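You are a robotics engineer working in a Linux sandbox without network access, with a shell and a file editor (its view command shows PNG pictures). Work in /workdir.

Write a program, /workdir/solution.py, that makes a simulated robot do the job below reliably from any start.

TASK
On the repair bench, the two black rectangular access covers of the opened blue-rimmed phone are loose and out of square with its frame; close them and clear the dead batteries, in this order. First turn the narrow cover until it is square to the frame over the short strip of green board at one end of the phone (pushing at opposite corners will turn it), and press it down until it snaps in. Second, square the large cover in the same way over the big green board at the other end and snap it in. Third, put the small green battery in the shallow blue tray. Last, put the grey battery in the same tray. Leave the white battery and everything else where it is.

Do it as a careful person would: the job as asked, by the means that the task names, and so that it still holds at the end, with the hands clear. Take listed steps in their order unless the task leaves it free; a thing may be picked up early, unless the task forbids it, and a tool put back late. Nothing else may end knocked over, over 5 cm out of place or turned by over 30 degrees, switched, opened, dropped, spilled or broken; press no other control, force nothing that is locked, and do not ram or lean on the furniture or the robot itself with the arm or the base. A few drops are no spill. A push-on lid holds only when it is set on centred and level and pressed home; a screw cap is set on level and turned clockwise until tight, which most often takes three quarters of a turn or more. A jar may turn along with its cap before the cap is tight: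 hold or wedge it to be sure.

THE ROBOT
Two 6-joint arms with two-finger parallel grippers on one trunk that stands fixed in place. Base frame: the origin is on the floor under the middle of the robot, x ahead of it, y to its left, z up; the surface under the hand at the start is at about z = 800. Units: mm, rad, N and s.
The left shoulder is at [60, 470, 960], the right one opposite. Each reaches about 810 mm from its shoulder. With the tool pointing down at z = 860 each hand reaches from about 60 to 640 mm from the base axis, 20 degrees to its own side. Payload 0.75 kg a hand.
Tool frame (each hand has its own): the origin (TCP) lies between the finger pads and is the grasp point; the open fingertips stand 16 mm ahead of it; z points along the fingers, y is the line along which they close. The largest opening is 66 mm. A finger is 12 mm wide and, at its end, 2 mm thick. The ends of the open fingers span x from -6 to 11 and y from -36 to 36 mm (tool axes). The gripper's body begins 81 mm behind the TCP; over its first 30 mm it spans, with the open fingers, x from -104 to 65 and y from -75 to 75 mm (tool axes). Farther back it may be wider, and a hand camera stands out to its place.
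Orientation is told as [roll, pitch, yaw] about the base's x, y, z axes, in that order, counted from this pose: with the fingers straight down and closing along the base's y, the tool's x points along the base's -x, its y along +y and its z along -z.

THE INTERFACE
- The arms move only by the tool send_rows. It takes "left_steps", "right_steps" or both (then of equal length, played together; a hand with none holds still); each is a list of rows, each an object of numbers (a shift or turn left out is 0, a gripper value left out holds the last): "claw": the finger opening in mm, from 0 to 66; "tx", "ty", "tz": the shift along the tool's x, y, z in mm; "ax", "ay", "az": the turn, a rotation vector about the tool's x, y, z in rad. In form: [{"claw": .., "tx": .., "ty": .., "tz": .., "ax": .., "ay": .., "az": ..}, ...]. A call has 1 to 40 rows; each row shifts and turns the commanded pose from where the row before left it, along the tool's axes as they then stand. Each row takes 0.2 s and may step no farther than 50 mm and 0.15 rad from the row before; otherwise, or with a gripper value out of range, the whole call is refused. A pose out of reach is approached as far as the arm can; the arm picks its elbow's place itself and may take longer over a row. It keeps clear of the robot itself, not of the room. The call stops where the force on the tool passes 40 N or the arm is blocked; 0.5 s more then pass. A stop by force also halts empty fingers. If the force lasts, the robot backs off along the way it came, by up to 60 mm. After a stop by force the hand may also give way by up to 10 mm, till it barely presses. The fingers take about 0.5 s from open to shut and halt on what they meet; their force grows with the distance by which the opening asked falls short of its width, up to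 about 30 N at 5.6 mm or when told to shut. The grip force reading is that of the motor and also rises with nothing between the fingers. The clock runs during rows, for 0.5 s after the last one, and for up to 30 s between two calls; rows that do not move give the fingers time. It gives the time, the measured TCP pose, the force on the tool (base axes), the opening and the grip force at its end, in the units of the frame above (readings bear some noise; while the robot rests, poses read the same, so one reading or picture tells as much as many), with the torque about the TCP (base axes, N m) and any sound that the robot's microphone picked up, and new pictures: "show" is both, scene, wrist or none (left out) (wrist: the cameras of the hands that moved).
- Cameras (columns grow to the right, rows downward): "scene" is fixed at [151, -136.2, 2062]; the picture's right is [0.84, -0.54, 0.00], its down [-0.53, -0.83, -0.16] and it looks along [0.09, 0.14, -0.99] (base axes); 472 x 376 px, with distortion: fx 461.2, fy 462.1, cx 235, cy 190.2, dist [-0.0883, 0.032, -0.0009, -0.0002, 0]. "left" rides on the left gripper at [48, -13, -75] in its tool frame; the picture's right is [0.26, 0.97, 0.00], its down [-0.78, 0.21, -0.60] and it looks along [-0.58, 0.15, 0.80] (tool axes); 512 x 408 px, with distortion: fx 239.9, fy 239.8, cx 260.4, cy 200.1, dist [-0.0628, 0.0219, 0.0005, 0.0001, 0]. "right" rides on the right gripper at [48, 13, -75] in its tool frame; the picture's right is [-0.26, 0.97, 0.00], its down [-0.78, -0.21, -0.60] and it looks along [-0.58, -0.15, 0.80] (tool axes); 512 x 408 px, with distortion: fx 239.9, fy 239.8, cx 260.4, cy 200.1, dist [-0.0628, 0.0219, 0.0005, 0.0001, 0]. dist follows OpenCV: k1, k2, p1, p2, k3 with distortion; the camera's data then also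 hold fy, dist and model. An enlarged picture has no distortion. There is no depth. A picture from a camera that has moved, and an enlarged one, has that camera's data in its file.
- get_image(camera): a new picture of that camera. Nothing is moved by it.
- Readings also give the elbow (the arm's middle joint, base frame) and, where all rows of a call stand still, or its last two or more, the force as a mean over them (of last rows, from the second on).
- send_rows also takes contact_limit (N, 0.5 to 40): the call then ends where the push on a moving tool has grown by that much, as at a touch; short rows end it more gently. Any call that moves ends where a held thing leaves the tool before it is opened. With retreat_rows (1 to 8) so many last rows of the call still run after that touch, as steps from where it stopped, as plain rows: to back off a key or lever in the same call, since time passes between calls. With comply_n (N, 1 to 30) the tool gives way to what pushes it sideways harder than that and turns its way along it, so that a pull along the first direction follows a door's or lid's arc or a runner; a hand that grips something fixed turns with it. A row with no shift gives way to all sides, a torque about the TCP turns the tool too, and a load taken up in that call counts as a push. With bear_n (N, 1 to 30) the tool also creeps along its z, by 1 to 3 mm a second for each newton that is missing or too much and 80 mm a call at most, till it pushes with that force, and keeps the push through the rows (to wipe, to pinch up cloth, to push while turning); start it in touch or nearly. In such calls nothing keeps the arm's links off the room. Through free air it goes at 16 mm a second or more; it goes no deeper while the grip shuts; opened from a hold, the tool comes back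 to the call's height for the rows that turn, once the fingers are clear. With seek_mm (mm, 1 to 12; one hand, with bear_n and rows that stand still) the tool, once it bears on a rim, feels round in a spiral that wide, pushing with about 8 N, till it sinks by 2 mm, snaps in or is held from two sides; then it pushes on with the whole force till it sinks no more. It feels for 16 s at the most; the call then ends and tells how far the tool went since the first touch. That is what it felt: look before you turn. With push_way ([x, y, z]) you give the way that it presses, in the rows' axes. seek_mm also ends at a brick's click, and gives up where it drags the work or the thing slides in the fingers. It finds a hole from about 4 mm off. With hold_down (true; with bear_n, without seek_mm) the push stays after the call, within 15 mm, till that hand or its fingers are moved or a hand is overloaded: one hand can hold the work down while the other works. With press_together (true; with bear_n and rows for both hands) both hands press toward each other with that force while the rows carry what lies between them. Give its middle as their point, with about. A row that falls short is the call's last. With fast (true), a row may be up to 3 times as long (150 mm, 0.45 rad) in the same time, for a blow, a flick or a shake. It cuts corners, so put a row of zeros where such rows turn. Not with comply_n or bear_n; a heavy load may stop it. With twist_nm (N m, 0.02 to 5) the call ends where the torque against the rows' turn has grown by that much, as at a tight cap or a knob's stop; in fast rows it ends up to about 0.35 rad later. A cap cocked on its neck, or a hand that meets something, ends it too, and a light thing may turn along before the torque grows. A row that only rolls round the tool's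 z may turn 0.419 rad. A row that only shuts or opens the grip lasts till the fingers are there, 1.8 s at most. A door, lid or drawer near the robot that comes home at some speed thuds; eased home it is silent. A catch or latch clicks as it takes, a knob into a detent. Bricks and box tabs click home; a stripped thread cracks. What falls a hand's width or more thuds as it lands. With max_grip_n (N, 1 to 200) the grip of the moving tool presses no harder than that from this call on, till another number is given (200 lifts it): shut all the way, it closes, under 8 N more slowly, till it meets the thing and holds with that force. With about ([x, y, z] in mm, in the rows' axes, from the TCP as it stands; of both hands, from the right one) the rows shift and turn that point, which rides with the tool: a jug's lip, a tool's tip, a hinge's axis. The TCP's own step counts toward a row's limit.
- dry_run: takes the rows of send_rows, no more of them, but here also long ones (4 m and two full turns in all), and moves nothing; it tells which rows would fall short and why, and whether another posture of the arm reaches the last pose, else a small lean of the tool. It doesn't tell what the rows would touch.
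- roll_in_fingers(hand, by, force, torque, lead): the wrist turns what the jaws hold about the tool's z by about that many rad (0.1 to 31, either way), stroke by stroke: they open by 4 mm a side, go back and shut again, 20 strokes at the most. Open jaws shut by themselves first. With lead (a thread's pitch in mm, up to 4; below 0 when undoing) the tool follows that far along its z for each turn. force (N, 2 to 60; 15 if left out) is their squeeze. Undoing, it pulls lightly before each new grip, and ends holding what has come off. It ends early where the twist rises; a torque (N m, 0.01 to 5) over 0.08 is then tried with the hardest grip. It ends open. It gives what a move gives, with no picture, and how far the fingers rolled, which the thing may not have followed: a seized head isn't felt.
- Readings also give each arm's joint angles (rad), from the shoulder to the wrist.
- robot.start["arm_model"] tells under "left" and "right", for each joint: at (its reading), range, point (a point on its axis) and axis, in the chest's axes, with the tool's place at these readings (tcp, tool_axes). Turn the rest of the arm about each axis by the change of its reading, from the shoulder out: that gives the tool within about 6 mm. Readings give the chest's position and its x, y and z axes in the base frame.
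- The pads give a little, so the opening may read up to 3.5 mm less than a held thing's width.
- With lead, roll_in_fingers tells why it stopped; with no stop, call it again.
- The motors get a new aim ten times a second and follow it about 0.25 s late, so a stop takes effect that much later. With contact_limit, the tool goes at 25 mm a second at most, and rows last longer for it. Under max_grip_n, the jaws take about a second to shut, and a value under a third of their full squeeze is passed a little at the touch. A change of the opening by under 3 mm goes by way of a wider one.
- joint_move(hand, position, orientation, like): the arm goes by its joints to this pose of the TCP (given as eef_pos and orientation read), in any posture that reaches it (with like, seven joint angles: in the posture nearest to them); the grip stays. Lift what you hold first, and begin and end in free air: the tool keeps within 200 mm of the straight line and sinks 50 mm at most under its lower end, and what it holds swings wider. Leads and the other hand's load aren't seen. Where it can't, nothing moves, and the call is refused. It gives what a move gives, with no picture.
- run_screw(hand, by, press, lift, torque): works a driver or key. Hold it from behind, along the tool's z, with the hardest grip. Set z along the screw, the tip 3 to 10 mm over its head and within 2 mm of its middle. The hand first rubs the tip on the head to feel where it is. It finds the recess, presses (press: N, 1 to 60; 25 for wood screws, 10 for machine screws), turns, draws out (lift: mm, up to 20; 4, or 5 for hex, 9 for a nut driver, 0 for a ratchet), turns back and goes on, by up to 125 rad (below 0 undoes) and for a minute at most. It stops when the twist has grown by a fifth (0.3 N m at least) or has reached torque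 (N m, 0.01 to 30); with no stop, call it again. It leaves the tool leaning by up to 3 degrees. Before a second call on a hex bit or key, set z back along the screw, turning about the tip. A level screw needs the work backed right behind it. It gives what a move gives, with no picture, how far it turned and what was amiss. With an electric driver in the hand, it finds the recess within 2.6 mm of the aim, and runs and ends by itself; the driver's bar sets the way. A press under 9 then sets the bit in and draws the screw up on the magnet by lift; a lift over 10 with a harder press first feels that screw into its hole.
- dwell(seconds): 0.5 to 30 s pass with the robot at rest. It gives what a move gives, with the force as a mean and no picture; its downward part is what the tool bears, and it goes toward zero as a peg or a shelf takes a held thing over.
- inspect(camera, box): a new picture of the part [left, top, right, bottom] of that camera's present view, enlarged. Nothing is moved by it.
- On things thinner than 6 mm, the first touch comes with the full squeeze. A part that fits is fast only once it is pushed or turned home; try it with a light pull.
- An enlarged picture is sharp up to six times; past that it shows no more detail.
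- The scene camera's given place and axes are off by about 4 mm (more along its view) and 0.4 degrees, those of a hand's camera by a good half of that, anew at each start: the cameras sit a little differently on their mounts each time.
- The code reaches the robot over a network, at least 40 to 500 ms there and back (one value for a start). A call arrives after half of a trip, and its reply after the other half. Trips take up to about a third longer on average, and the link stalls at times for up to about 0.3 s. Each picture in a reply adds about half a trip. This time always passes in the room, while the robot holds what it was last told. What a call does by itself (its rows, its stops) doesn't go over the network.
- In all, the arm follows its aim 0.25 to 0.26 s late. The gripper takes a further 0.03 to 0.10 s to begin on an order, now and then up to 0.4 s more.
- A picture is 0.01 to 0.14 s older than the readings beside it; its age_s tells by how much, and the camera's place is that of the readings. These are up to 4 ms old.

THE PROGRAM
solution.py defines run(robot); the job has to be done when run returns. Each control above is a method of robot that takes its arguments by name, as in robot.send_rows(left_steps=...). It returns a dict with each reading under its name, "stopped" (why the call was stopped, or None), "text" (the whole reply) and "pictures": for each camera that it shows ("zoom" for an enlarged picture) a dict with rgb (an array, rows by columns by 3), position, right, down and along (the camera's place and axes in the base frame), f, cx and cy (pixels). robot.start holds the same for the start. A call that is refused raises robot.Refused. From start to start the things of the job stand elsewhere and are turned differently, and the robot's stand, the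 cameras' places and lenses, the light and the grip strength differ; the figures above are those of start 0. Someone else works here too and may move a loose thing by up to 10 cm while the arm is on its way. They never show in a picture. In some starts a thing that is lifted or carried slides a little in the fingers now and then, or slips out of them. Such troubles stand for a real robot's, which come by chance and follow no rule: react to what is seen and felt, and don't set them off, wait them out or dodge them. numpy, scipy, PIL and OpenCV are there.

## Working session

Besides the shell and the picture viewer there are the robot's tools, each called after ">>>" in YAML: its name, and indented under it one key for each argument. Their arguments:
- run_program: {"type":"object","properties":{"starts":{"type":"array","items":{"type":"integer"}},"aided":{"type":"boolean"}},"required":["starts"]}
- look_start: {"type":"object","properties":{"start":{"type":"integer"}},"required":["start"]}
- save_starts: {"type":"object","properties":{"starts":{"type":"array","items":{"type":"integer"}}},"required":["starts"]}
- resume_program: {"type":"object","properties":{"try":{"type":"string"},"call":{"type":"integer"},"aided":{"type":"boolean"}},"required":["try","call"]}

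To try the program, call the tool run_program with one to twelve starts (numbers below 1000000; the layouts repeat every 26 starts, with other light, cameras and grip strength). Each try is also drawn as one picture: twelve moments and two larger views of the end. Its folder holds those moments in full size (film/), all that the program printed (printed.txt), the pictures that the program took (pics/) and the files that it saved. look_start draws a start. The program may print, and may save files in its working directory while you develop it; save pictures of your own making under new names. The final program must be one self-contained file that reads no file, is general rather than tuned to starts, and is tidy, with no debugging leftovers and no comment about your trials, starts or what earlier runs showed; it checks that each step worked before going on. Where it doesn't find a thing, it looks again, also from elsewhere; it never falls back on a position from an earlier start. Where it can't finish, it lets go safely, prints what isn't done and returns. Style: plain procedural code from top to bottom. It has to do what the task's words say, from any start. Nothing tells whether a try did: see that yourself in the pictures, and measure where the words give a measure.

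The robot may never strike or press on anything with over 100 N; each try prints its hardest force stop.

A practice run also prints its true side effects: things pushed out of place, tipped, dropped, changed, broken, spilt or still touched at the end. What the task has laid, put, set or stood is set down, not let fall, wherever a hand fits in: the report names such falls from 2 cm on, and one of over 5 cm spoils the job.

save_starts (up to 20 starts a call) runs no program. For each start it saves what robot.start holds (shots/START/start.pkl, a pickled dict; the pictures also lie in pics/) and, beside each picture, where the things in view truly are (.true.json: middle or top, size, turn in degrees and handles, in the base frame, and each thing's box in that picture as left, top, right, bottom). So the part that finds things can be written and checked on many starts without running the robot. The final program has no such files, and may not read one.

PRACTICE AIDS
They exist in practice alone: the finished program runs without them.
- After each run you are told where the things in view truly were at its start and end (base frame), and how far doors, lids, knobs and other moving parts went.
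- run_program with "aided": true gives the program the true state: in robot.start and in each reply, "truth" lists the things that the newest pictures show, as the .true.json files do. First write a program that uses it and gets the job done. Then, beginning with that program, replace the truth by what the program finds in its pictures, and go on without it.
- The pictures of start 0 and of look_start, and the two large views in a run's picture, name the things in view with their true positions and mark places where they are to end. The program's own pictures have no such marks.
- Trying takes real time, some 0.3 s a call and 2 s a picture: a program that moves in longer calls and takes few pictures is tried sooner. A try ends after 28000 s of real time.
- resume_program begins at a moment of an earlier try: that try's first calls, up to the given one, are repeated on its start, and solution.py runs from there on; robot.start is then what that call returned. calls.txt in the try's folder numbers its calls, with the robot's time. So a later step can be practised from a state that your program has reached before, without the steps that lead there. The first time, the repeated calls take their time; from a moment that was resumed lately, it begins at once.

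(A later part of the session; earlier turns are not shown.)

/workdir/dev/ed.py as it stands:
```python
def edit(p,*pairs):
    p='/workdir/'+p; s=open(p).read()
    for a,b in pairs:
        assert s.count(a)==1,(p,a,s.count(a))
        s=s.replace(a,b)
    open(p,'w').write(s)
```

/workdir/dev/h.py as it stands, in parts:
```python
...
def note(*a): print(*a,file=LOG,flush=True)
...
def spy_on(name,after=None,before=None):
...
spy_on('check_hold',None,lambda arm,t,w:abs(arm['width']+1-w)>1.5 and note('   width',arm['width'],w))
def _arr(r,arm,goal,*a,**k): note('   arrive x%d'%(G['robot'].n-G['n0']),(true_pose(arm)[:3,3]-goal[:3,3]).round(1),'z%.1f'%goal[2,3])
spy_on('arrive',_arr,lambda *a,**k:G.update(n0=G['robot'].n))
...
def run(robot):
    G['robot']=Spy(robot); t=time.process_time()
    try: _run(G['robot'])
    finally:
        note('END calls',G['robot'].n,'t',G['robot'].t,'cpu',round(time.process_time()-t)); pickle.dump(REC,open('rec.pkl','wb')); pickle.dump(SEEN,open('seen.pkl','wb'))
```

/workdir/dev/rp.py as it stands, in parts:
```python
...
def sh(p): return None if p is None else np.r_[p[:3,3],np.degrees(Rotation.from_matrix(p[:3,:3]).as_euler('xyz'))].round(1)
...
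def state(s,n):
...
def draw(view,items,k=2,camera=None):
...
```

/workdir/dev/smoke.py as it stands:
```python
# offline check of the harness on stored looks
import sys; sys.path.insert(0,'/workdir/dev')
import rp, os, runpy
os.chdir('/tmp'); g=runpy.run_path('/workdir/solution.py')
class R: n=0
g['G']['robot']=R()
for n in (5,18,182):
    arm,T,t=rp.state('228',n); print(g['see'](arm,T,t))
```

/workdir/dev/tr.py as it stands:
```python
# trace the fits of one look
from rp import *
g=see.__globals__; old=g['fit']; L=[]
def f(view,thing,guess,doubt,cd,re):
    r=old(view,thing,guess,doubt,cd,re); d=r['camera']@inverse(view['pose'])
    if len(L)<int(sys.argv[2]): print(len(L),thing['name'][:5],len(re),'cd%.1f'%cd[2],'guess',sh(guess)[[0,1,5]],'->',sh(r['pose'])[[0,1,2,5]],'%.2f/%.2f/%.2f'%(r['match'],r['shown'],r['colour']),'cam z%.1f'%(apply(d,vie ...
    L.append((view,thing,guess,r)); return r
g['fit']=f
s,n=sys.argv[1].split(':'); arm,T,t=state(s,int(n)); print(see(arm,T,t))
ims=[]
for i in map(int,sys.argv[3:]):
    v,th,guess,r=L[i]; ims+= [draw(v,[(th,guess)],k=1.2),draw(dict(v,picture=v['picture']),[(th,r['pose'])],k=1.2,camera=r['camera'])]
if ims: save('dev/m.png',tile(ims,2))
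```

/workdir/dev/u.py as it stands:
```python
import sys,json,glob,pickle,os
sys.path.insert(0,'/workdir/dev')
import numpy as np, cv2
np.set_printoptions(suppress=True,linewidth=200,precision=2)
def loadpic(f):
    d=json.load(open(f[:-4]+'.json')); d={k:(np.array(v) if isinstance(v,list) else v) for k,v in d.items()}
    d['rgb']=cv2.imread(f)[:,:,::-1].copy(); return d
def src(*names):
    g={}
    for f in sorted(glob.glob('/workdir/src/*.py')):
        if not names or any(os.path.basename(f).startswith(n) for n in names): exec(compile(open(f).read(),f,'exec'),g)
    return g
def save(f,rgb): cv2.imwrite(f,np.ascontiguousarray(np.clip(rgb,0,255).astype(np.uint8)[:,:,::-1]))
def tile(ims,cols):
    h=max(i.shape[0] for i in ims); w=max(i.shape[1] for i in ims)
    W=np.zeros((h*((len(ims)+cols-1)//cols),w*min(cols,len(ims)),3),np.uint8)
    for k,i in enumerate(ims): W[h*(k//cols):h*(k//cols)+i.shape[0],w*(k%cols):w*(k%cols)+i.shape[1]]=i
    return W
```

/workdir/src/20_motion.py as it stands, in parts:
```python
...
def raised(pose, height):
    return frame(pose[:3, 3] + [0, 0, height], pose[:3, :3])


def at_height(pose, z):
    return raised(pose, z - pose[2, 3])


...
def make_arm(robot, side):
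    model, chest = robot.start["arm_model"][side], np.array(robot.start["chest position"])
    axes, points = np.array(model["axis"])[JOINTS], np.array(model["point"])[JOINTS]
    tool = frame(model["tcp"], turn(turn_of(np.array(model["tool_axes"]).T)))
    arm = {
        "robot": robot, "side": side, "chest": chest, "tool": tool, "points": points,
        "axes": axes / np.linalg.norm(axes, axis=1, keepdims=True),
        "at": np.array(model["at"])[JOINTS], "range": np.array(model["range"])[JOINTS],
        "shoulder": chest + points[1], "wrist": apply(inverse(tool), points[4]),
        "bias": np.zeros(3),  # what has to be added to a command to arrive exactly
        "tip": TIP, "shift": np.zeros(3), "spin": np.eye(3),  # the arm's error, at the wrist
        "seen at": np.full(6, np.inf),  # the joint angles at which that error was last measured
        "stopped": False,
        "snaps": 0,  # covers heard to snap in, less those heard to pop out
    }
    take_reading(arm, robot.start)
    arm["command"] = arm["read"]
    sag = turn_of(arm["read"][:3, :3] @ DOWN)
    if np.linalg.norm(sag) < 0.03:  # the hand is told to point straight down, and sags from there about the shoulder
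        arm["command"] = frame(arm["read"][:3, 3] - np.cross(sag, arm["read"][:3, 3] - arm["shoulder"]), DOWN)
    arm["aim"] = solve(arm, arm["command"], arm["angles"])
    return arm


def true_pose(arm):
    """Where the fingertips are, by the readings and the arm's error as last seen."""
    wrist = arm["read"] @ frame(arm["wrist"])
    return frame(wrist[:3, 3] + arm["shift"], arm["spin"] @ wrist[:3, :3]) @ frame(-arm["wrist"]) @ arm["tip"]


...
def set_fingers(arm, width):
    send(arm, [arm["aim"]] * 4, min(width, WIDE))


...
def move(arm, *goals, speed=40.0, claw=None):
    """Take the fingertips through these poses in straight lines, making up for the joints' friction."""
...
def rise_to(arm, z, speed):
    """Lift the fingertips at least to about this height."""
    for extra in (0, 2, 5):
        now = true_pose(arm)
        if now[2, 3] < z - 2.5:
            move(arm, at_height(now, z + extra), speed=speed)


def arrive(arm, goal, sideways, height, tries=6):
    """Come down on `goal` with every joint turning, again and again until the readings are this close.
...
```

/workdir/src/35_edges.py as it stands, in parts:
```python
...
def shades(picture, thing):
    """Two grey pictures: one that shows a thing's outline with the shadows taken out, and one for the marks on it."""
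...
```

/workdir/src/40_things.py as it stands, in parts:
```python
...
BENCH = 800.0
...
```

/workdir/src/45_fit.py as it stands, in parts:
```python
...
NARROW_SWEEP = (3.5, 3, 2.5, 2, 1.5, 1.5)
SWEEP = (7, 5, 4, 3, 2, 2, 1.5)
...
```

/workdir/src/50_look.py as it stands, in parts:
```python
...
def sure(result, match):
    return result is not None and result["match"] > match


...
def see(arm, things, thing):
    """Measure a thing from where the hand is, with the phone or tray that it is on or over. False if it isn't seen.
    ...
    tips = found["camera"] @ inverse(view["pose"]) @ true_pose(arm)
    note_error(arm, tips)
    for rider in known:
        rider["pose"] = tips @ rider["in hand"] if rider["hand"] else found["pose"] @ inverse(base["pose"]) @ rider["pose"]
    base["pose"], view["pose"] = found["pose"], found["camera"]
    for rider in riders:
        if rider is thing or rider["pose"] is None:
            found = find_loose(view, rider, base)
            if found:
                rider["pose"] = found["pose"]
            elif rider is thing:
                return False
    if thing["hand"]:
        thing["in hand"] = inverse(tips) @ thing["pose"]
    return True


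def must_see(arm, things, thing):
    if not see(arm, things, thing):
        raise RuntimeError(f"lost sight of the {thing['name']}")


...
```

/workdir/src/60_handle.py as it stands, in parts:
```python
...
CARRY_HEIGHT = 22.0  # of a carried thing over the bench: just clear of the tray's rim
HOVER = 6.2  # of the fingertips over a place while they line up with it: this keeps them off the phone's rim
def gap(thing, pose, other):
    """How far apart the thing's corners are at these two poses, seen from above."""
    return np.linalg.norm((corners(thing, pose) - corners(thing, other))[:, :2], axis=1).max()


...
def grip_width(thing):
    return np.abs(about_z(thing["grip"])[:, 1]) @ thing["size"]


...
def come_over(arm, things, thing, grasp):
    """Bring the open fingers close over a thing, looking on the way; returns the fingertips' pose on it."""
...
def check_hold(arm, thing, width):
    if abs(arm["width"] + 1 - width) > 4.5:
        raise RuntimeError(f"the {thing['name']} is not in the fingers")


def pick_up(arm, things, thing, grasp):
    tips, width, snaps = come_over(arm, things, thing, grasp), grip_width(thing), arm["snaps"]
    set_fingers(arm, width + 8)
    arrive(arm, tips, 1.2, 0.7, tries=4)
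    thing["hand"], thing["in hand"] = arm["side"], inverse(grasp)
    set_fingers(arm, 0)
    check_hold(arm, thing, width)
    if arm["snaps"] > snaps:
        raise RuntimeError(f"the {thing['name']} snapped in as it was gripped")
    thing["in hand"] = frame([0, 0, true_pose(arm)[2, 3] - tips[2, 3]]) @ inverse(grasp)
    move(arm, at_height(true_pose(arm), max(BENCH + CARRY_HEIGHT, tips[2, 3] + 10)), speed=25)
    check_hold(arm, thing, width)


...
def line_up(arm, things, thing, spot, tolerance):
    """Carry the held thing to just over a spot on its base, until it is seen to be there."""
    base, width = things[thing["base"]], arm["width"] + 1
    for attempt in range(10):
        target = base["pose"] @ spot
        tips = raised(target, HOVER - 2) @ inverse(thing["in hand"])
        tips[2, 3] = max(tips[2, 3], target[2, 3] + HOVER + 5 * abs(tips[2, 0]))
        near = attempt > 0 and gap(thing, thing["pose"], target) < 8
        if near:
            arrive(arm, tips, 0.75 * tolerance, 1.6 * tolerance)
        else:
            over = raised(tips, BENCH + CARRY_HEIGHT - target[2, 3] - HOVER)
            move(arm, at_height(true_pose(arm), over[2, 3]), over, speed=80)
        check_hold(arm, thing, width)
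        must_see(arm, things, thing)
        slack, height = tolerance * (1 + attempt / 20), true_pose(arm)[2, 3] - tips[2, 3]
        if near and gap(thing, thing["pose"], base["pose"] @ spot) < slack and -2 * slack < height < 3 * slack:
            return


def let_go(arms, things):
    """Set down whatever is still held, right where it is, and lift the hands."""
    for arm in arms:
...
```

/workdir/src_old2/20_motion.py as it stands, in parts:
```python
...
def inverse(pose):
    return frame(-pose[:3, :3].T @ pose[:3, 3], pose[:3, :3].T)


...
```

```bash
cd /workdir && python3 - <<'E'
import sys; sys.path.insert(0,'dev')
from ed import edit
edit('src/20_motion.py',
('''np.cross(sag, arm["read"]''','''np.cross(sag * [1, 1, 0], arm["read"]'''))
edit('src/60_handle.py',
('''    tips, width, snaps = come_over(arm, things, thing, grasp), grip_width(thing), arm["snaps"]
    set_fingers(arm, width + 8)
    arrive(arm, tips, 1.2, 0.7, tries=4)
    thing["hand"], thing["in hand"] = arm["side"], inverse(grasp)
''','''    """Grip a thing by its edges and lift it; the fingers go down beside a battery till they touch what it lies on."""
    tips, width, snaps = come_over(arm, things, thing, grasp), grip_width(thing), arm["snaps"]
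    deeper = 0.0 if "seat" in thing else 1.5
    set_fingers(arm, width + 8)
    miss = arrive(arm, raised(tips, -deeper), 1.2, 0.7 + deeper, tries=5)
    if np.hypot(*miss[:2]) > 2.5 or abs(miss[2]) > 2 + deeper:
        raise RuntimeError(f"the fingers did not come down around the {thing['name']}")
    thing["hand"], thing["in hand"] = arm["side"], inverse(grasp)
'''),
('''    move(arm, at_height(true_pose(arm), max(BENCH + CARRY_HEIGHT, tips[2, 3] + 10)), speed=25)
''','''    rise_to(arm, max(BENCH + CARRY_HEIGHT, tips[2, 3] + 10), speed=25)
'''),
('''    base, width = things[thing["base"]], arm["width"] + 1
    for attempt in range(10):
''','''    base, width = things[thing["base"]], arm["width"] + 1
    for attempt in range(8):
'''),
('''            over = raised(tips, BENCH + CARRY_HEIGHT - target[2, 3] - HOVER)
            move(arm, at_height(true_pose(arm), over[2, 3]), over, speed=80)
        check_hold(arm, thing, width)
        must_see(arm, things, thing)
        slack, height = tolerance * (1 + attempt / 20), true_pose(arm)[2, 3] - tips[2, 3]
''','''            over = raised(tips, BENCH + CARRY_HEIGHT - target[2, 3] - HOVER)
            rise_to(arm, over[2, 3], speed=40)
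            move(arm, over, speed=80)
        check_hold(arm, thing, width)
        must_see(arm, things, thing)
        if not near:
            resting = base["pose"]
        elif gap(base, base["pose"], resting) > 8:
            raise RuntimeError(f"the {base['name']} has moved under the {thing['name']}")
        slack, height = tolerance * (1 + attempt / 16), true_pose(arm)[2, 3] - tips[2, 3]
'''),
)
edit('src/50_look.py',
('''        if found:
            things[key]["pose"] = found["pose"]
''','''        if found and (not arm or sure(found, 0.75) and found["colour"] < 0.3):
            things[key]["pose"] = found["pose"]
'''))
E
sed -i "s/def _arr(r,arm,goal,\*a,\*\*k): note('   arrive x%d'%(G\['robot'\].n-G\['n0'\]),/def _arr(r,arm,goal,*a,**k): note('   arrive x%d'%(G['robot'].n-G['n0']),'b',arm['bias'].round(1),/" dev/h.py
cat >> dev/h.py <<'E'
MV=[]
def _mv(r,arm,*goals,**k):
    d=true_pose(arm)[:3,3]-goals[-1][:3,3]; MV.append(d)
    if np.abs(d).max()>5: note('   move off',G['robot'].n,d.round(1),'z%.0f'%goals[-1][2,3])
spy_on('move',_mv)
E
sed -i "s/note('END calls'/note('moves',np.mean(MV or [[0]],0).round(1),np.std(MV or [[0]],0).round(1)); note('END calls'/" dev/h.py
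dev/mk dev/none.py && python3 dev/smoke.py
```

```text
True
True
True
```

>>> run_program:
  starts: [341,343,344,345,351,357]

```text
start 341: the program ran to its end; ended at 279 s after 137 calls; force stops 0; side effects: none; picture: runs/029_start341/film.png
truly, at the start (base frame, mm): blue opened phone middle [416.0, -117.0, 804.0], turned 94.0 degrees; old green battery middle [304.0, -14.0, 802.0], turned 174.0 degrees; shallow blue tray middle [460.0, 50.0, 806.0], turned -174.0 degrees; worn grey battery middle [329.0, 256.0, 802.0], turned -41.0 degrees; board cover middle [361.0, -104.0, 809.0], turned 160.0 degrees; speaker cover middle [465.0, -113.0, 806.0], turned 59.0 degrees; board brush middle [620.0, 305.0, 807.0], turned -90.0 degrees; red probe lead middle [498.0, 559.0, 802.0]; black probe lead middle [526.0, 560.0, 802.0]; iron cord middle [707.0, 203.0, 807.0]; long tweezers middle [639.0, -153.0, 807.0], turned -88.0 degrees; new white battery middle [600.0, -270.0, 806.0], turned -90.0 degrees; gold phone chassis middle [770.0, 395.0, 803.0], turned -90.0 degrees; red probe middle [741.0, 495.0, 805.0], turned 90.0 degrees; blue back cover middle [645.0, 50.0, 805.0], turned -93.0 degrees; brass precision screwdriver middle [635.0, -129.0, 809.0], turned -94.0 degrees
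truly, at the end (base frame, mm): blue opened phone middle [416.0, -117.0, 804.0], turned 94.0 degrees; old green battery middle [456.0, 88.0, 806.0], turned -84.0 degrees; shallow blue tray middle [459.0, 50.0, 806.0], turned -173.0 degrees; worn grey battery middle [461.0, 28.0, 806.0], turned 7.0 degrees; red probe lead middle [498.0, 559.0, 802.0]; board cover middle [369.0, -120.0, 805.0], turned 94.0 degrees; new white battery middle [600.0, -270.0, 806.0], turned -90.0 degrees; silver phone middle [640.0, -455.0, 804.0], turned -87.0 degrees; replacement display middle [640.0, -365.0, 801.0], turned -90.0 degrees; board brush middle [620.0, 305.0, 807.0], turned -90.0 degrees; speaker cover middle [482.0, -112.0, 805.0], turned 95.0 degrees; blue cleaning cloth middle [644.0, -568.0, 801.0]; full glue tube middle [648.0, -205.0, 812.0], turned -90.0 degrees
All done.

start 343: the program ran to its end; ended at 282 s after 135 calls; force stops 0; side effects: none; picture: runs/029_start343/film.png
truly, at the start (base frame, mm): blue opened phone middle [374.0, -131.0, 804.0], turned 122.0 degrees; old green battery middle [309.0, 23.0, 802.0], turned -94.0 degrees; shallow blue tray middle [452.0, 40.0, 806.0], turned 64.0 degrees; worn grey battery middle [359.0, 197.0, 802.0], turned 21.0 degrees; board cover middle [319.0, -146.0, 809.0], turned -172.0 degrees; speaker cover middle [415.0, -105.0, 806.0], turned 87.0 degrees; board brush middle [620.0, 305.0, 807.0], turned -90.0 degrees; long tweezers middle [639.0, -153.0, 807.0], turned -88.0 degrees; blue back cover middle [645.0, 50.0, 805.0], turned -93.0 degrees; new white battery middle [600.0, -270.0, 806.0], turned -90.0 degrees; brass precision screwdriver middle [635.0, -129.0, 809.0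], turned -94.0 degrees; full glue tube middle [648.0, -205.0, 812.0], turned -90.0 degrees; iron cord middle [707.0, 203.0, 807.0]; work board middle [665.0, -100.0, 802.0], turned -90.0 degrees; tool drawer middle [437.0, 461.0, 669.0], slid to 0.0 (shut 0.0, open 340.0); red probe lead middle [498.0, 559.0, 802.0]
truly, at the end (base frame, mm): blue opened phone middle [373.0, -132.0, 804.0], turned 122.0 degrees; old green battery middle [418.0, 56.0, 806.0], turned -26.0 degrees; shallow blue tray middle [452.0, 40.0, 806.0], turned 64.0 degrees; worn grey battery middle [474.0, 29.0, 806.0], turned -116.0 degrees; red probe lead middle [498.0, 559.0, 802.0]; black probe lead middle [526.0, 560.0, 802.0]; board cover middle [333.0, -157.0, 805.0], turned 122.0 degrees; tool drawer middle [437.0, 461.0, 669.0], slid to 0.0 (shut 0.0, open 340.0); new white battery middle [600.0, -270.0, 806.0], turned -90.0 degrees; silver phone middle [640.0, -455.0, 804.0], turned -87.0 degrees; replacement display middle [640.0, -365.0, 801.0], turned -90.0 degrees; board brush middle [620.0, 305.0, 807.0], turned -90.0 degrees; blue cleaning cloth middle [644.0, -568.0, 801.0]; speaker cover middle [429.0, -97.0, 805.0], turned 122.0 degrees; full glue tube middle [648.0, -205.0, 812.0], turned -90.0 degrees
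truly, parts that move: tool drawer slides from 0 (shut) to 340 (open) mm: 0 at the start, 0 to 0 on the way, 0 at the end
All done.

start 344: the program ran to its end; ended at 256 s after 130 calls; force stops 0; side effects: none; picture: runs/029_start344/film.png
truly, at the start (base frame, mm): blue opened phone middle [362.0, -139.0, 804.0], turned 54.0 degrees; old green battery middle [308.0, 51.0, 802.0], turned -87.0 degrees; shallow blue tray middle [464.0, 28.0, 806.0], turned 8.0 degrees; worn grey battery middle [294.0, 185.0, 802.0], turned 50.0 degrees; board cover middle [328.0, -94.0, 809.0], turned 120.0 degrees; speaker cover middle [402.0, -167.0, 806.0], turned 19.0 degrees; blue back cover middle [645.0, 50.0, 805.0], turned -93.0 degrees; board brush middle [620.0, 305.0, 807.0], turned -90.0 degrees; long tweezers middle [639.0, -153.0, 807.0], turned -88.0 degrees
truly, at the end (base frame, mm): blue opened phone middle [362.0, -139.0, 804.0], turned 54.0 degrees; old green battery middle [458.0, 66.0, 806.0], turned -82.0 degrees; shallow blue tray middle [464.0, 27.0, 806.0], turned 8.0 degrees; worn grey battery middle [467.0, 3.0, 806.0], turned -173.0 degrees; red probe lead middle [498.0, 559.0, 802.0]; black probe lead middle [526.0, 560.0, 802.0]; speaker cover middle [415.0, -178.0, 805.0], turned 53.0 degrees; tool drawer middle [437.0, 461.0, 669.0], slid to 0.0 (shut 0.0, open 340.0); silver phone middle [640.0, -455.0, 804.0], turned -87.0 degrees; new white battery middle [600.0, -270.0, 806.0], turned -90.0 degrees; board brush middle [620.0, 305.0, 807.0], turned -90.0 degrees; replacement display middle [640.0, -365.0, 801.0], turned -90.0 degrees; board cover middle [323.0, -112.0, 805.0], turned 54.0 degrees;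 blue cleaning cloth middle [644.0, -568.0, 801.0]; full glue tube middle [648.0, -205.0, 812.0], turned -90.0 degrees; multimeter dial middle [702.0, 600.0, 835.0], turned to 0.0 degrees (shut 0.0, open 60.0)
truly, parts that move: tool drawer slides from 0 (shut) to 340 (open) mm: 0 at the start, 0 to 0 on the way, 0 at the end; multimeter dial turns from 0 (shut) to 60 (open) degrees: 0 at the start, 0 to 0 on the way, 0 at the end
Setback: the tray has moved under the green battery.
All done.

start 345: the program ran to its end; ended at 276 s after 140 calls; force stops 0; side effects: none; picture: runs/029_start345/film.png
truly, at the start (base frame, mm): blue opened phone middle [427.0, -140.0, 804.0], turned 160.0 degrees; old green battery middle [224.0, 97.0, 802.0], turned 176.0 degrees; shallow blue tray middle [348.0, 48.0, 806.0], turned 67.0 degrees; worn grey battery middle [298.0, 197.0, 802.0], turned -69.0 degrees; board brush middle [570.0, 305.0, 807.0], turned -90.0 degrees; iron cord middle [657.0, 203.0, 807.0]; board cover middle [393.0, -185.0, 809.0], turned -134.0 degrees; speaker cover middle [443.0, -94.0, 806.0], turned 126.0 degrees; blue back cover middle [595.0, 50.0, 805.0], turned -93.0 degrees; red probe lead middle [448.0, 559.0, 802.0]; black probe lead middle [476.0, 560.0, 802.0]; charging port board middle [710.0, 50.0, 805.0], turned -90.0 degrees; gold phone chassis middle [720.0, 395.0, 803.0], turned -90.0 degrees; long tweezers middle [589.0, -153.0, 807.0], turned -88.0 degrees; soldering iron middle [814.0, 135.0, 837.0], turned 90.0 degrees; brass precision screwdriver middle [585.0, -129.0, 809.0], turned -94.0 degrees
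truly, at the end (base frame, mm): blue opened phone middle [426.0, -141.0, 804.0], turned 161.0 degrees; old green battery middle [312.0, 64.0, 806.0], turned 157.0 degrees; shallow blue tray middle [348.0, 48.0, 806.0], turned 67.0 degrees; worn grey battery middle [368.0, 38.0, 806.0], turned -23.0 degrees; red probe lead middle [448.0, 559.0, 802.0]; black probe lead middle [476.0, 560.0, 802.0]; board cover middle [411.0, -185.0, 805.0], turned 160.0 degrees; silver phone middle [590.0, -455.0, 804.0], turned -87.0 degrees; board brush middle [570.0, 305.0, 807.0], turned -90.0 degrees; new white battery middle [550.0, -270.0, 806.0], turned -90.0 degrees; replacement display middle [590.0, -365.0, 801.0], turned -90.0 degrees; blue cleaning cloth middle [594.0, -568.0, 801.0]; full glue tube middle [598.0, -205.0, 812.0], turned -90.0 degrees; red probe middle [690.0, 495.0, 805.0], turned 90.0 degrees; black probe middle [690.0, 525.0, 805.0], turned 90.0 degrees; long tweezers middle [589.0, -153.0, 807.0], turned -88.0 degrees
truly, parts that move: multimeter dial turns from 0 (shut) to 60 (open) degrees: 0 at the start, 0 to 0 on the way, 0 at the end
Setback: lost sight of the large cover.
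Setback: the left hand was stopped: stopped in row 12 (left hand): the held thing left the tool; the commanded pose is now the measured one.
All done.

start 351: the program ran to its end; ended at 260 s after 125 calls; force stops 0; side effects: none; picture: runs/029_start351/film.png
truly, at the start (base frame, mm): blue opened phone middle [392.0, -126.0, 804.0], turned -160.0 degrees; old green battery middle [270.0, 44.0, 802.0], turned 155.0 degrees; shallow blue tray middle [397.0, 82.0, 806.0], turned -164.0 degrees; worn grey battery middle [317.0, 238.0, 802.0], turned -42.0 degrees; speaker cover middle [375.0, -80.0, 806.0], turned 165.0 degrees; board cover middle [395.0, -183.0, 809.0], turned -94.0 degrees; long tweezers middle [589.0, -153.0, 807.0], turned -88.0 degrees; brass precision screwdriver middle [585.0, -129.0, 809.0], turned -94.0 degrees; work board middle [615.0, -100.0, 802.0], turned -90.0 degrees; new white battery middle [550.0, -270.0, 806.0], turned -90.0 degrees; full glue tube middle [598.0, -205.0, 812.0], turned -90.0 degrees; blue back cover middle [595.0, 50.0, 805.0], turned -93.0 degrees; board brush middle [570.0, 305.0, 807.0], turned -90.0 degrees; orange opening pick middle [699.0, -157.0, 804.0], turned -70.0 degrees; rubber band middle [710.0, -105.0, 805.0]; rubber band middle [710.0, -40.0, 805.0]
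truly, at the end (base frame, mm): blue opened phone middle [391.0, -126.0, 804.0], turned -160.0 degrees; old green battery middle [407.0, 45.0, 806.0], turned 106.0 degrees; shallow blue tray middle [397.0, 83.0, 806.0], turned -164.0 degrees; worn grey battery middle [391.0, 105.0, 806.0], turned -74.0 degrees; red probe lead middle [448.0, 559.0, 802.0]; black probe lead middle [476.0, 560.0, 802.0]; silver phone middle [590.0, -455.0, 804.0], turned -87.0 degrees; board brush middle [570.0, 305.0, 807.0], turned -90.0 degrees; replacement display middle [590.0, -365.0, 801.0], turned -90.0 degrees; new white battery middle [550.0, -270.0, 806.0], turned -90.0 degrees; board cover middle [408.0, -171.0, 805.0], turned -160.0 degrees; blue cleaning cloth middle [594.0, -568.0, 801.0]; full glue tube middle [598.0, -205.0, 812.0], turned -90.0 degrees; red probe middle [690.0, 495.0, 805.0], turned 90.0 degrees; black probe middle [690.0, 525.0, 805.0], turned 90.0 degrees; long tweezers middle [589.0, -153.0, 807.0], turned -88.0 degrees
All done.

start 357: the program ran to its end; ended at 254 s after 133 calls; force stops 0; side effects: none; picture: runs/029_start357/film.png
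truly, at the start (base frame, mm): blue opened phone middle [442.0, -73.0, 804.0], turned -18.0 degrees; old green battery middle [291.0, 15.0, 802.0], turned 139.0 degrees; shallow blue tray middle [454.0, 120.0, 806.0], turned -109.0 degrees; worn grey battery middle [340.0, 294.0, 802.0], turned 138.0 degrees; speaker cover middle [427.0, -120.0, 806.0], turned -53.0 degrees; board cover middle [475.0, -27.0, 809.0], turned 47.0 degrees; board brush middle [620.0, 355.0, 807.0], turned -90.0 degrees; iron cord middle [707.0, 253.0, 807.0]; blue back cover middle [645.0, 100.0, 805.0], turned -93.0 degrees; red probe lead middle [498.0, 609.0, 802.0]; long tweezers middle [639.0, -103.0, 807.0], turned -88.0 degrees; black probe lead middle [526.0, 610.0, 802.0]
truly, at the end (base frame, mm): blue opened phone middle [435.0, -75.0, 804.0], turned -17.0 degrees; old green battery middle [418.0, 133.0, 806.0], turned 162.0 degrees; shallow blue tray middle [454.0, 120.0, 806.0], turned -109.0 degrees; worn grey battery middle [475.0, 113.0, 806.0], turned 162.0 degrees; red probe lead middle [498.0, 609.0, 802.0]; black probe lead middle [526.0, 610.0, 802.0]; speaker cover middle [417.0, -138.0, 805.0], turned -17.0 degrees; board brush middle [620.0, 355.0, 807.0], turned -90.0 degrees; silver phone middle [640.0, -405.0, 804.0], turned -87.0 degrees; tool drawer middle [437.0, 511.0, 669.0], slid to 0.0 (shut 0.0, open 340.0); replacement display middle [640.0, -315.0, 801.0], turned -90.0 degrees; blue cleaning cloth middle [644.0, -518.0, 801.0]; new white battery middle [600.0, -220.0, 806.0], turned -90.0 degrees
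truly, parts that move: tool drawer slides from 0 (shut) to 340 (open) mm: 0 at the start, 0 to 0 on the way, 0 at the end; tare key slides from 0 (shut) to 2 (open) mm: -0 at the start, -0 to -0 on the way, -0 at the end; display drawer slides from 0 (shut) to 340 (open) mm: 0 at the start, 0 to 0 on the way, 0 at the end
All done.
```

```bash
cd /workdir && cat > dev/sum <<'E'
#!/bin/bash
# summary of the newest runs of these starts
for s in "$@"; do echo "--- $s"; W=170 E='s/x/x/' dev/lg $s | grep -E "^moves|^END|SETBACK|move off|NOT SEEN|push home|slide|width|press (12|20)|pop" ; W=170 dev/lg $s | grep arrive | awk '{printf "%s ",substr($2,2)} END {print ""}'; done
E
chmod +x dev/sum; dev/sum 341 343 344 345 351 357; dev/lg 344 85 112; dev/lg 345 40 60
```

```text
--- 341
 move off 38 [0.3 2.7 5.7] z849
moves [0.3 0.8 1.1] [1 1.2 1.8]
END calls 137 t 278.5 cpu 29
3 6 6 2 2 2 4 5 5 1 2 4 1 1 1 
--- 343
moves [-0.2 0.3 0.3] [1.2 1.1 1.4]
END calls 135 t 281.9 cpu 28
2 1 6 6 6 1 3 1 3 1 1 1 3 3 2 
--- 344
!! SETBACK 98 the tray has moved under the green battery
moves [0 0.4 -0.1] [1 1 1.4]
END calls 130 t 256.2 cpu 31
3 6 1 2 5 1 2 1 5 2 3 1 3 2 
--- 345
 move off 1 [-5.1 2.6 1.6] z1020
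 move off 34 [-0.1 -0.2 5.3] z860
 49 r H z809.9 (any phone -) phone - rel [0.2 -0.4 6.1 -0.4 0 -0.3] base [427.3 -142 160.9] err [-0.5 0.4 -0.5] NOT SEEN
!! SETBACK 49 lost sight of the large cover
!! SETBACK 104 the left hand was stopped: row 12 (left hand): the held thing left the tool
 move off 106 [1.5 -1.7 11.7] z835
 move off 107 [0.8 -1.7 11.6] z860
 111 l z859.4 (any tray 0.90/0.47/0.25) tray - rel [1.8 -20.6 3 0 0 -179.7] base [345.9 51.9 65.6] err [-0.7 0.2 -1.9] NOT SEEN
 113 l z934.2 (any tray 0.82/0.53/0.25) tray - rel [1.8 -20.6 3 0 0 -179.7] base [345.9 51.9 65.6] err [-0.7 0.2 -1.9] NOT SEEN
moves [-0.2 0 1.2] [1.3 1.3 2.6]
END calls 140 t 276.3 cpu 41
3 4 1 1 1 2 4 1 3 1 1 4 3 
--- 351
 push home 65
moves [0.1 0.3 1.5] [1 1.1 1.6]
END calls 125 t 260.0 cpu 29
3 6 3 1 2 2 1 1 2 3 1 1 
--- 357
moves [-0.2 0.6 0.1] [1.1 1.3 1.2]
END calls 133 t 254.3 cpu 30
2 1 6 2 1 6 6 6 1 5 1 3 1 
 91 l H z821.9 tray 0.96/0.25/0.06 green 0.94/0.86/0.05 rel [-4.8 40.9 19.3 -0.3 0.3 -93.1] base [465.9 36.4 10.8]
 arrive x2 b [-0.4 0.5 -2 ] [0.8 -0.4 1.1] z810.5
 94 l H z811.5 tray 1.00/0.24/0.06 green 0.95/0.85/0.04 rel [0.9 45.9 10.1 0.1 8.2 -90 ] base [467.5 28.9 11 ]
 arrive x3 b [-0.4 0.5 -2 ] [-0.1 0.2 -1.6] z811.2
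 98 l H z809.6 tray 1.00/0.38/0.08 green 0.99/0.87/0.05 rel [-0.4 40.1 4.3 -0.5 -0.4 -90.1] base [467.5 28.3 10.9]
!! SETBACK 98 the tray has moved under the green battery
== green battery 102 t 196.9
 104 l z859.6 tray 1.00/0.82/0.08 green 1.00/1/0.05 rel [-0.4 39.6 3.7 0 0 -90 ] base [463.3 26.7 11.1]
== grey battery 104 t 204.7
 106 l z859.7 grey 0.84/1/0.07 [292.4 186.8 800 0 0 52.5]
plan left [0 20.6 -90 ] [-23.5 180 ] [448 555]
 108 l z847.2 grey 0.95/1/0.07 [291.9 183.1 800 0 0 52.4]
 110 l z815.7 grey 0.95/1/0.08 [291.4 182.8 800 0 0 52.5]
 arrive x1 b [-0.4 0.5 -2 ] [0.1 0.1 1.8] z801.6
 41 r z821.1 phone 1.00/0.55/0.06 large 0.97/1/0.00 rel [16.9 7.5 3.4 0 0 66 ] base [428.5 -141.7 160.8]
 arrive x1 b [0.3 -0.3 0.1] [-0.2 1 -0.1] z808.0
 47 r H z823.3 phone 0.97/0.39/0.07 large 0.94/1/0.00 rel [0.8 -2 19.5 -0.4 -0.3 -0.1] base [427.3 -142 160.9]
 arrive x1 b [0.3 -0.4 0.1] [-0.1 0.4 0.1] z809.8
 49 r H z809.9 (any phone -) phone - rel [0.2 -0.4 6.1 -0.4 0 -0.3] base [427.3 -142 160.9]
!! SETBACK 49 lost sight of the large cover
== large cover 53 t 98.8
 55 r z860.7 phone 0.99/0.68/0.07 large 0.98/1/0.00 rel [-0.1 0 0 -0.4] base [427.6 -142.3 160.9]
plan right [0 0 0] [47.2 0 ] [457 457]
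 57 r z847.5 phone 0.99/0.64/0.04 large 0.95/1/0.00 rel [0.4 0.3 0 -0.7] base [427.7 -139.7 161.1]
 59 r z818.8 phone 0.97/0.54/0.07 large 0.92/1/0.00 rel [0.4 -0.6 0 -0.8] base [427.4 -140.4 161.1]
 arrive x2 b [0.7 -0.6 -0.4] [0.7 -0.9 -0.2] z807.8
 press 6 62
 HEARD 63 snap
```

```bash
cd /workdir && python3 dev/rp.py 344:91 345:49 345:111 345:113; E='s/x/x/' dev/lg 344 78 92;  E='s/x/x/' dev/lg 345 96 124
```

```text
344:91 True
345:49 False
345:111 False
345:113 False
 79 l z846.2 green 1.00/1/0.06 [309.4 50.9 800 0 0 -84.7] err [0.9 -0.7 -0.7] 
 81 l z814.1 green 1.00/1/0.06 [309.7 51.2 800 0 0 -84.6] err [0.9 -0.6 -0.8] 
 arrive x5 b [0 0 0] [0.5 -1.1 2.7] z799.9
 91 l H z821.9 tray 0.96/0.25/0.06 green 0.94/0.86/0.05 rel [-4.8 40.9 19.3 -0.3 0.3 -93.1] base [465.9 36.4 10.8] err [1 -0.1 -0.6] 
 arrive x2 b [-0.4 0.5 -2 ] [0.8 -0.4 1.1] z810.5
 97 l z815.6 grey 1.00/1/0.03 [294.9 199.4 800 0 0 -69.3] err [-1 0.2 -1.9] 
 arrive x3 b [0 -0.1 0.2] [-0.2 0 1.6] z799.0
!! SETBACK 104 the left hand was stopped: row 12 (left hand): the held thing left the tool
 move off 106 [1.5 -1.7 11.7] z835
 move off 107 [0.8 -1.7 11.6] z860
 recover 107
 arrive x1 b [0 -0.1 0.2] [1.1 -0.5 10.4] z871.6
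 arrive x1 b [0.2 -0.3 0.4] [-0.5 0.9 -0.6] z882.0
== grey battery 109 t 203.4
 111 l z859.4 (any tray 0.90/0.47/0.25) tray - rel [1.8 -20.6 3 0 0 -179.7] base [345.9 51.9 65.6] err [-0.7 0.2 -1.9] NOT SEEN
 113 l z934.2 (any tray 0.82/0.53/0.25) tray - rel [1.8 -20.6 3 0 0 -179.7] base [345.9 51.9 65.6] err [-0.7 0.2 -1.9] NOT SEEN
survey 115 (any phone 0.92/1/0.05) (any tray -) (any green 0.70/1/0.16) (any grey -) [([424.9, -148 , 160.5]), ([310.1, 55.9, 157.3]), ([365
 117 l z863.9 tray 0.98/0.62/0.55 grey 0.76/0.63/0.03 rel [38.7 18.2 13 0 0 -164.5] base [349.6 53.1 65.2] err [-0.5 0.2 -2.2] 
plan left [0 0 90] [-22 -90] [487 533]
 119 l z858.9 tray 0.97/0.40/0.06 grey 0.83/1/0.06 rel [38.6 18.6 13 0 0 -164.6] base [343.9 52.3 65.7] err [-1.2 0.4 -2 ] 
 121 l z829.5 tray 1.00/0.39/0.07 grey 0.68/1/0.04 rel [38.5 18.7 13 0 0 -164.4] base [344.3 52.1 65.8] err [-0.9 0.2 -1.9] 
 arrive x4 b [0 -0.1 0.2] [1 0 1.9] z812.0
```

View /workdir/dev/m.png

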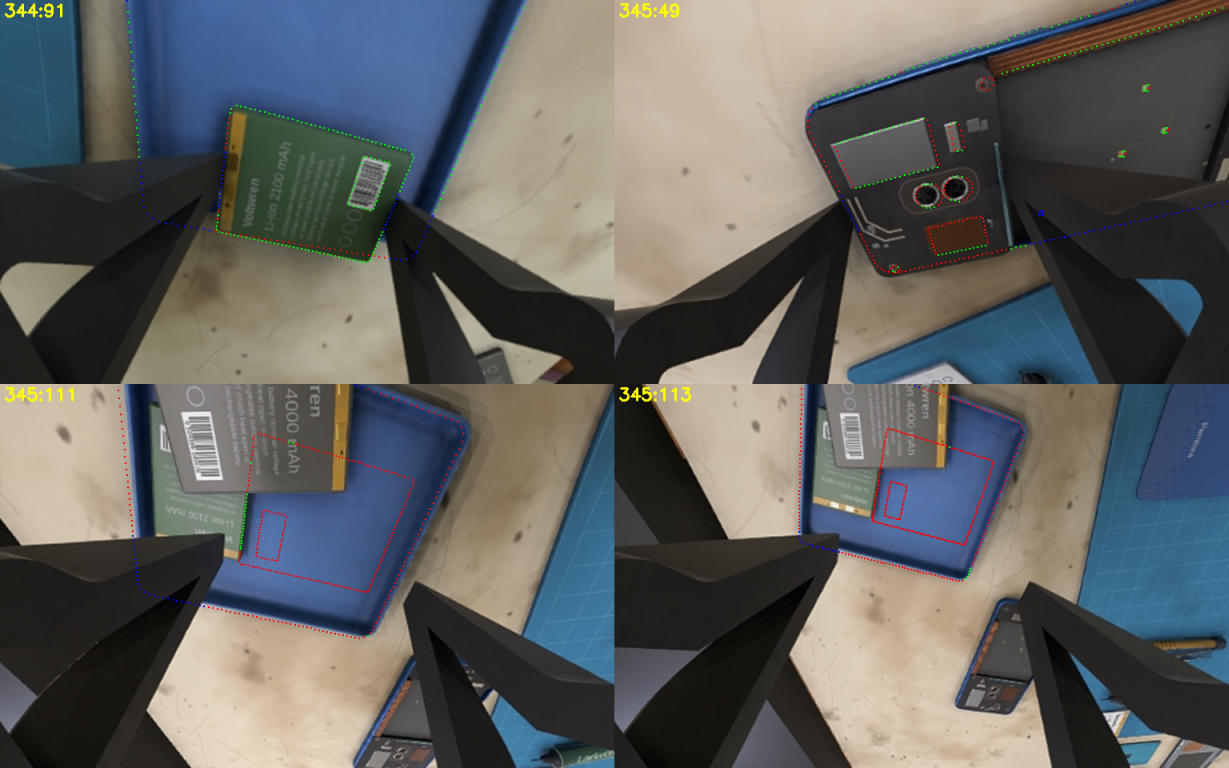

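```bash
cd /workdir && python3 dev/tr.py 345:111 7; python3 dev/tr.py 345:113 5; python3 dev/tr.py 345:49 8 0
```

```text
0 tray 9 cd2.7 guess [345.9  51.9  65.6] -> [349.6  52.8 800.   65.2] 1.00/0.62/0.66 cam z-0.1 [ 0.1 -0.3]
1 tray 7 cd2.7 guess [349.3  52.   64.1] -> [349.6  52.8 800.   65.2] 1.00/0.62/0.65 cam z-0.1 [ 0.1 -0.3]
2 tray 7 cd2.7 guess [355.5  65.7  64.1] -> [355.   65.1 800.   65.2] 0.57/0.54/0.25 cam z-0.2 [ 0.2 -0.2]
3 tray 7 cd2.7 guess [359.6  45.7  67. ] -> [360.5  47.6 800.   65.1] 0.52/0.51/0.07 cam z-0.3 [-0.1 -0.2]
4 tray 7 cd5.0 guess [349.1  55.4  65.6] -> [349.6  52.8 800.   65.2] 0.99/0.62/0.64 cam z4.9 [ 0.1 -0.3]
5 tray 7 cd5.0 guess [355.3  69.   65.6] -> [354.9  67.2 800.   65.2] 0.58/0.53/0.25 cam z4.5 [0.6 0.4]
6 tray 7 cd5.0 guess [348.6  50.7  65.6] -> [349.7  52.8 800.   65.2] 1.00/0.62/0.64 cam z-5.1 [ 0.1 -0.4]
False
0 tray 9 cd3.1 guess [345.9  51.9  65.6] -> [348.4  53.2 800.   64.9] 0.97/0.74/0.70 cam z0.4 [ 0.2 -0.1]
1 tray 7 cd3.1 guess [348.5  54.   64.1] -> [348.6  53.3 800.   64.9] 0.97/0.74/0.70 cam z0.5 [ 0.2 -0.1]
2 tray 7 cd3.1 guess [354.1  66.3  64.1] -> [353.2  63.8 800.   64.9] 0.53/0.67/0.06 cam z0.5 [0.2 0. ]
3 tray 7 cd3.1 guess [342.2  43.7  65.6] -> [344.4  45.5 800.   64.8] 0.48/0.80/0.70 cam z0.4 [0.  0.2]
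4 tray 7 cd5.0 guess [348.5  54.   65.6] -> [348.5  53.3 800.   64.9] 0.97/0.74/0.70 cam z5.3 [ 0.2 -0.1]
False
0 phone 9 cd0.6 guess [ 427.3 -142.   160.9] -> [ 427.6 -142.9  800.   160.5] 0.61/0.38/0.06 cam z0.0 [-0. -0.]
1 phone 7 cd0.6 guess [ 426.3 -144.8  160.9] -> [ 427.6 -142.9  800.   160.5] 0.60/0.38/0.07 cam z-0.0 [-0. -0.]
2 phone 7 cd0.6 guess [ 431.2 -130.7  160.9] -> [ 432.4 -129.5  800.   160.4] 0.53/0.33/0.06 cam z0.0 [ 0. -0.]
3 phone 7 cd0.6 guess [ 421.9 -157.6  160.9] -> [ 422.5 -157.8  800.   160.6] 0.40/0.43/0.06 cam z-0.0 [-0. -0.]
4 phone 7 cd5.0 guess [ 426.8 -143.4  159.4] -> [ 427.5 -140.9  800.   160.8] 0.71/0.35/0.06 cam z-0.3 [-0.3 -0. ]
5 phone 7 cd5.0 guess [ 433.6 -123.6  159.4] -> [ 432.4 -126.7  800.   160.7] 0.57/0.27/0.06 cam z-0.6 [ 0.  -0.2]
6 phone 7 cd5.0 guess [ 426.7 -148.2  159.4] -> [ 426.1 -146.1  800.   160.9] 0.61/0.43/0.04 cam z-5.5 [-2.4 -1.7]
7 phone 7 cd5.0 guess [ 421.4 -159.   159.4] -> [ 421.9 -159.2  800.   161.1] 0.46/0.42/0.05 cam z-4.6 [-2.6 -1.1]
False
```

View /workdir/dev/m.png

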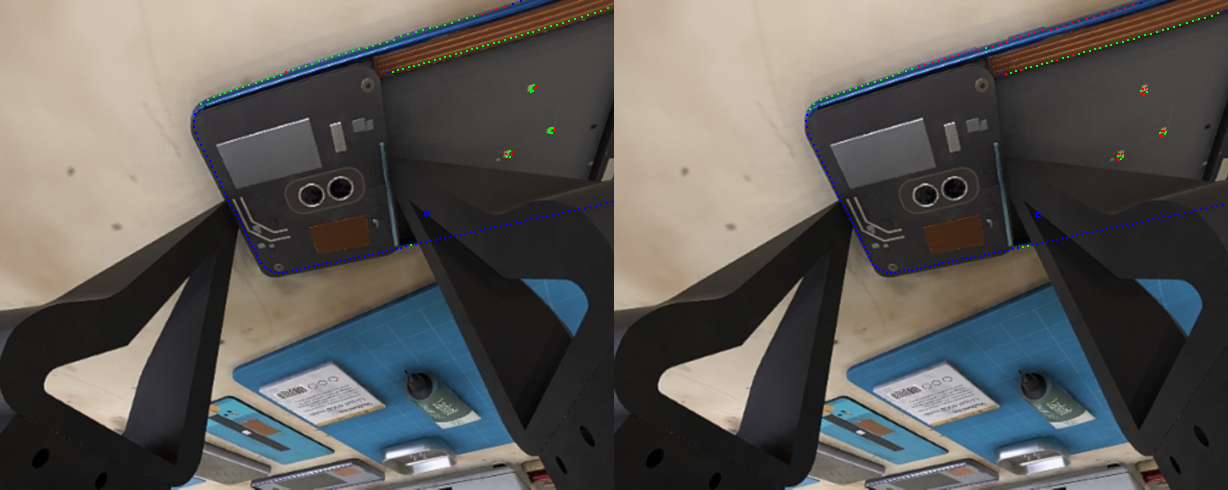

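```bash
cd /workdir && cat > dev/t4.py <<'E'
from rp import *
g=see.__globals__; old=g['fit']; L=[]
def f(*a): L.append(a); return old(*a)
g['fit']=f
s,n=sys.argv[1].split(':'); arm,T,t=state(s,int(n)); see(arm,T,t)
v,th,guess,doubt,cd,re=L[0]
for k in range(1,len(re)+1):
    r=old(v,th,guess,doubt,cd,re[:k]); print(re[:k][-1],sh(r['pose'])[[0,1,5]],'%.2f'%r['match'])
for re in (SWEEP,NARROW_SWEEP,(2,1.5,1.5)):
    r=old(v,th,guess,doubt,cd,re); print(re,sh(r['pose'])[[0,1,5]],'%.2f'%r['match'])
im=shades(v['picture'],th)[0]; a=draw(v,[(th,r['pose'])],k=3,camera=r['camera'])[:400,450:1536]
b=cv2.resize(np.dstack([im]*3),None,fx=3,fy=3)[:400,450:1536]*1.4
save('dev/m.png',np.vstack([a,b]))
E
python3 dev/t4.py 345:49
```

```text
12 [ 427.5 -142.6  160.5] 1.00
9 [ 427.5 -142.6  160.5] 1.00
7 [ 427.5 -142.6  160.5] 1.00
5 [ 427.5 -142.7  160.5] 1.00
4 [ 427.5 -142.7  160.5] 1.00
3 [ 427.5 -142.7  160.5] 1.00
2 [ 427.6 -142.8  160.5] 0.86
2 [ 427.6 -142.8  160.5] 0.84
1.5 [ 427.6 -142.9  160.5] 0.61
(7, 5, 4, 3, 2, 2, 1.5) [ 427.6 -142.9  160.5] 0.61
(3.5, 3, 2.5, 2, 1.5, 1.5) [ 427.  -142.6  161. ] 0.90
(2, 1.5, 1.5) [ 427.  -142.6  161. ] 0.90
```

View /workdir/dev/m.png

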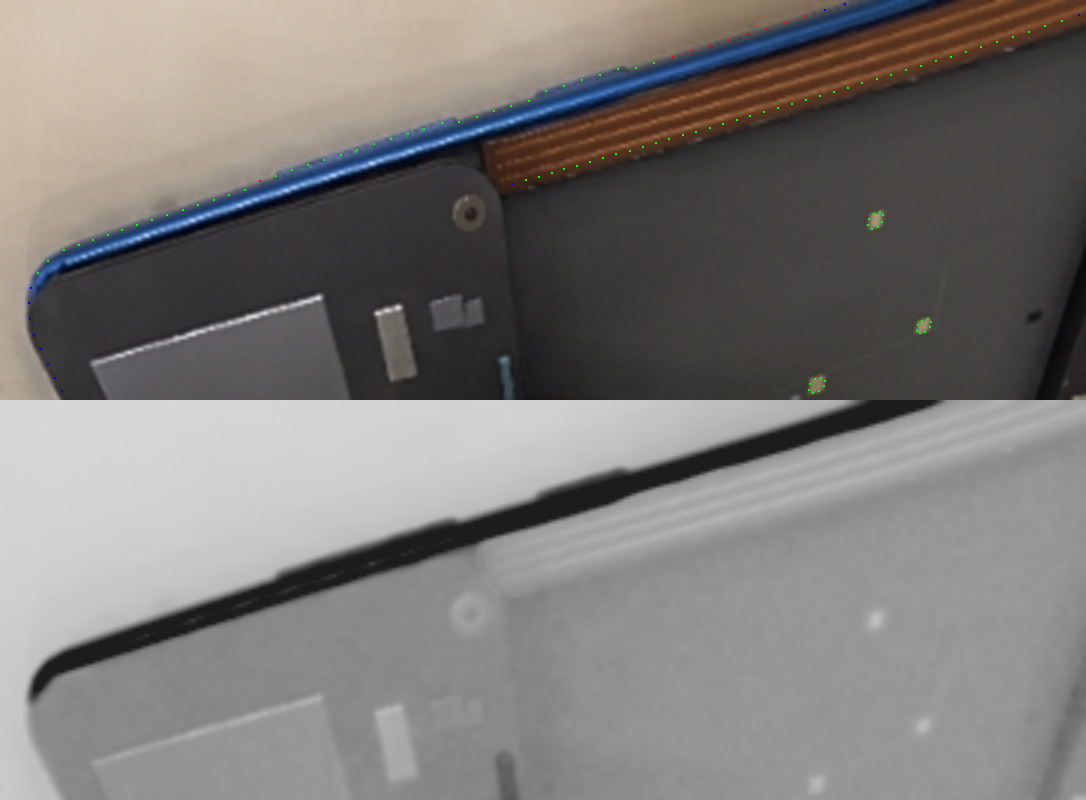

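```bash
cd /workdir && cat dev/reg.py; nproc
```

```text
# replay all looks of some runs; print the doubtful ones
from rp import *
g=see.__globals__; Q=[]
for nm in ('find_level','find_loose'):
    def mk(old):
        def new(v,t,*a):
            r=old(v,t,*a); Q.append((t['name'][:5],r)); return r
        return new
    g[nm]=mk(g[nm])
lim=float(sys.argv[1]); M={}; t0=time.time(); N=0
for s in sys.argv[2:]:
    for n in calls(s):
        arm,T,t=state(s,n)
        if np.abs(arm['spin']@arm['spin'].T-np.eye(3)).max()>1e-3: continue
        z0=arm['shift'][2]; Q.clear(); ok=see(arm,T,t); N+=1
        for k,r in Q: M.setdefault(k,[]).append(r['match'] if r else 0)
        if not ok or min(r['match'] if r else 0 for k,r in Q)<lim: print(f'{s}:{n}',ok,' '.join(k+(' %.2f/%.2f'%(r['match'],r['shown']) if r else ' -') for k,r in Q),'dz %.1f'%(arm['shift'][2]-z0))
print({k:(len(v),round(float(np.mean(v)),3)) for k,v in M.items()},'%.2f s'%((time.time()-t0)/N))
2
```

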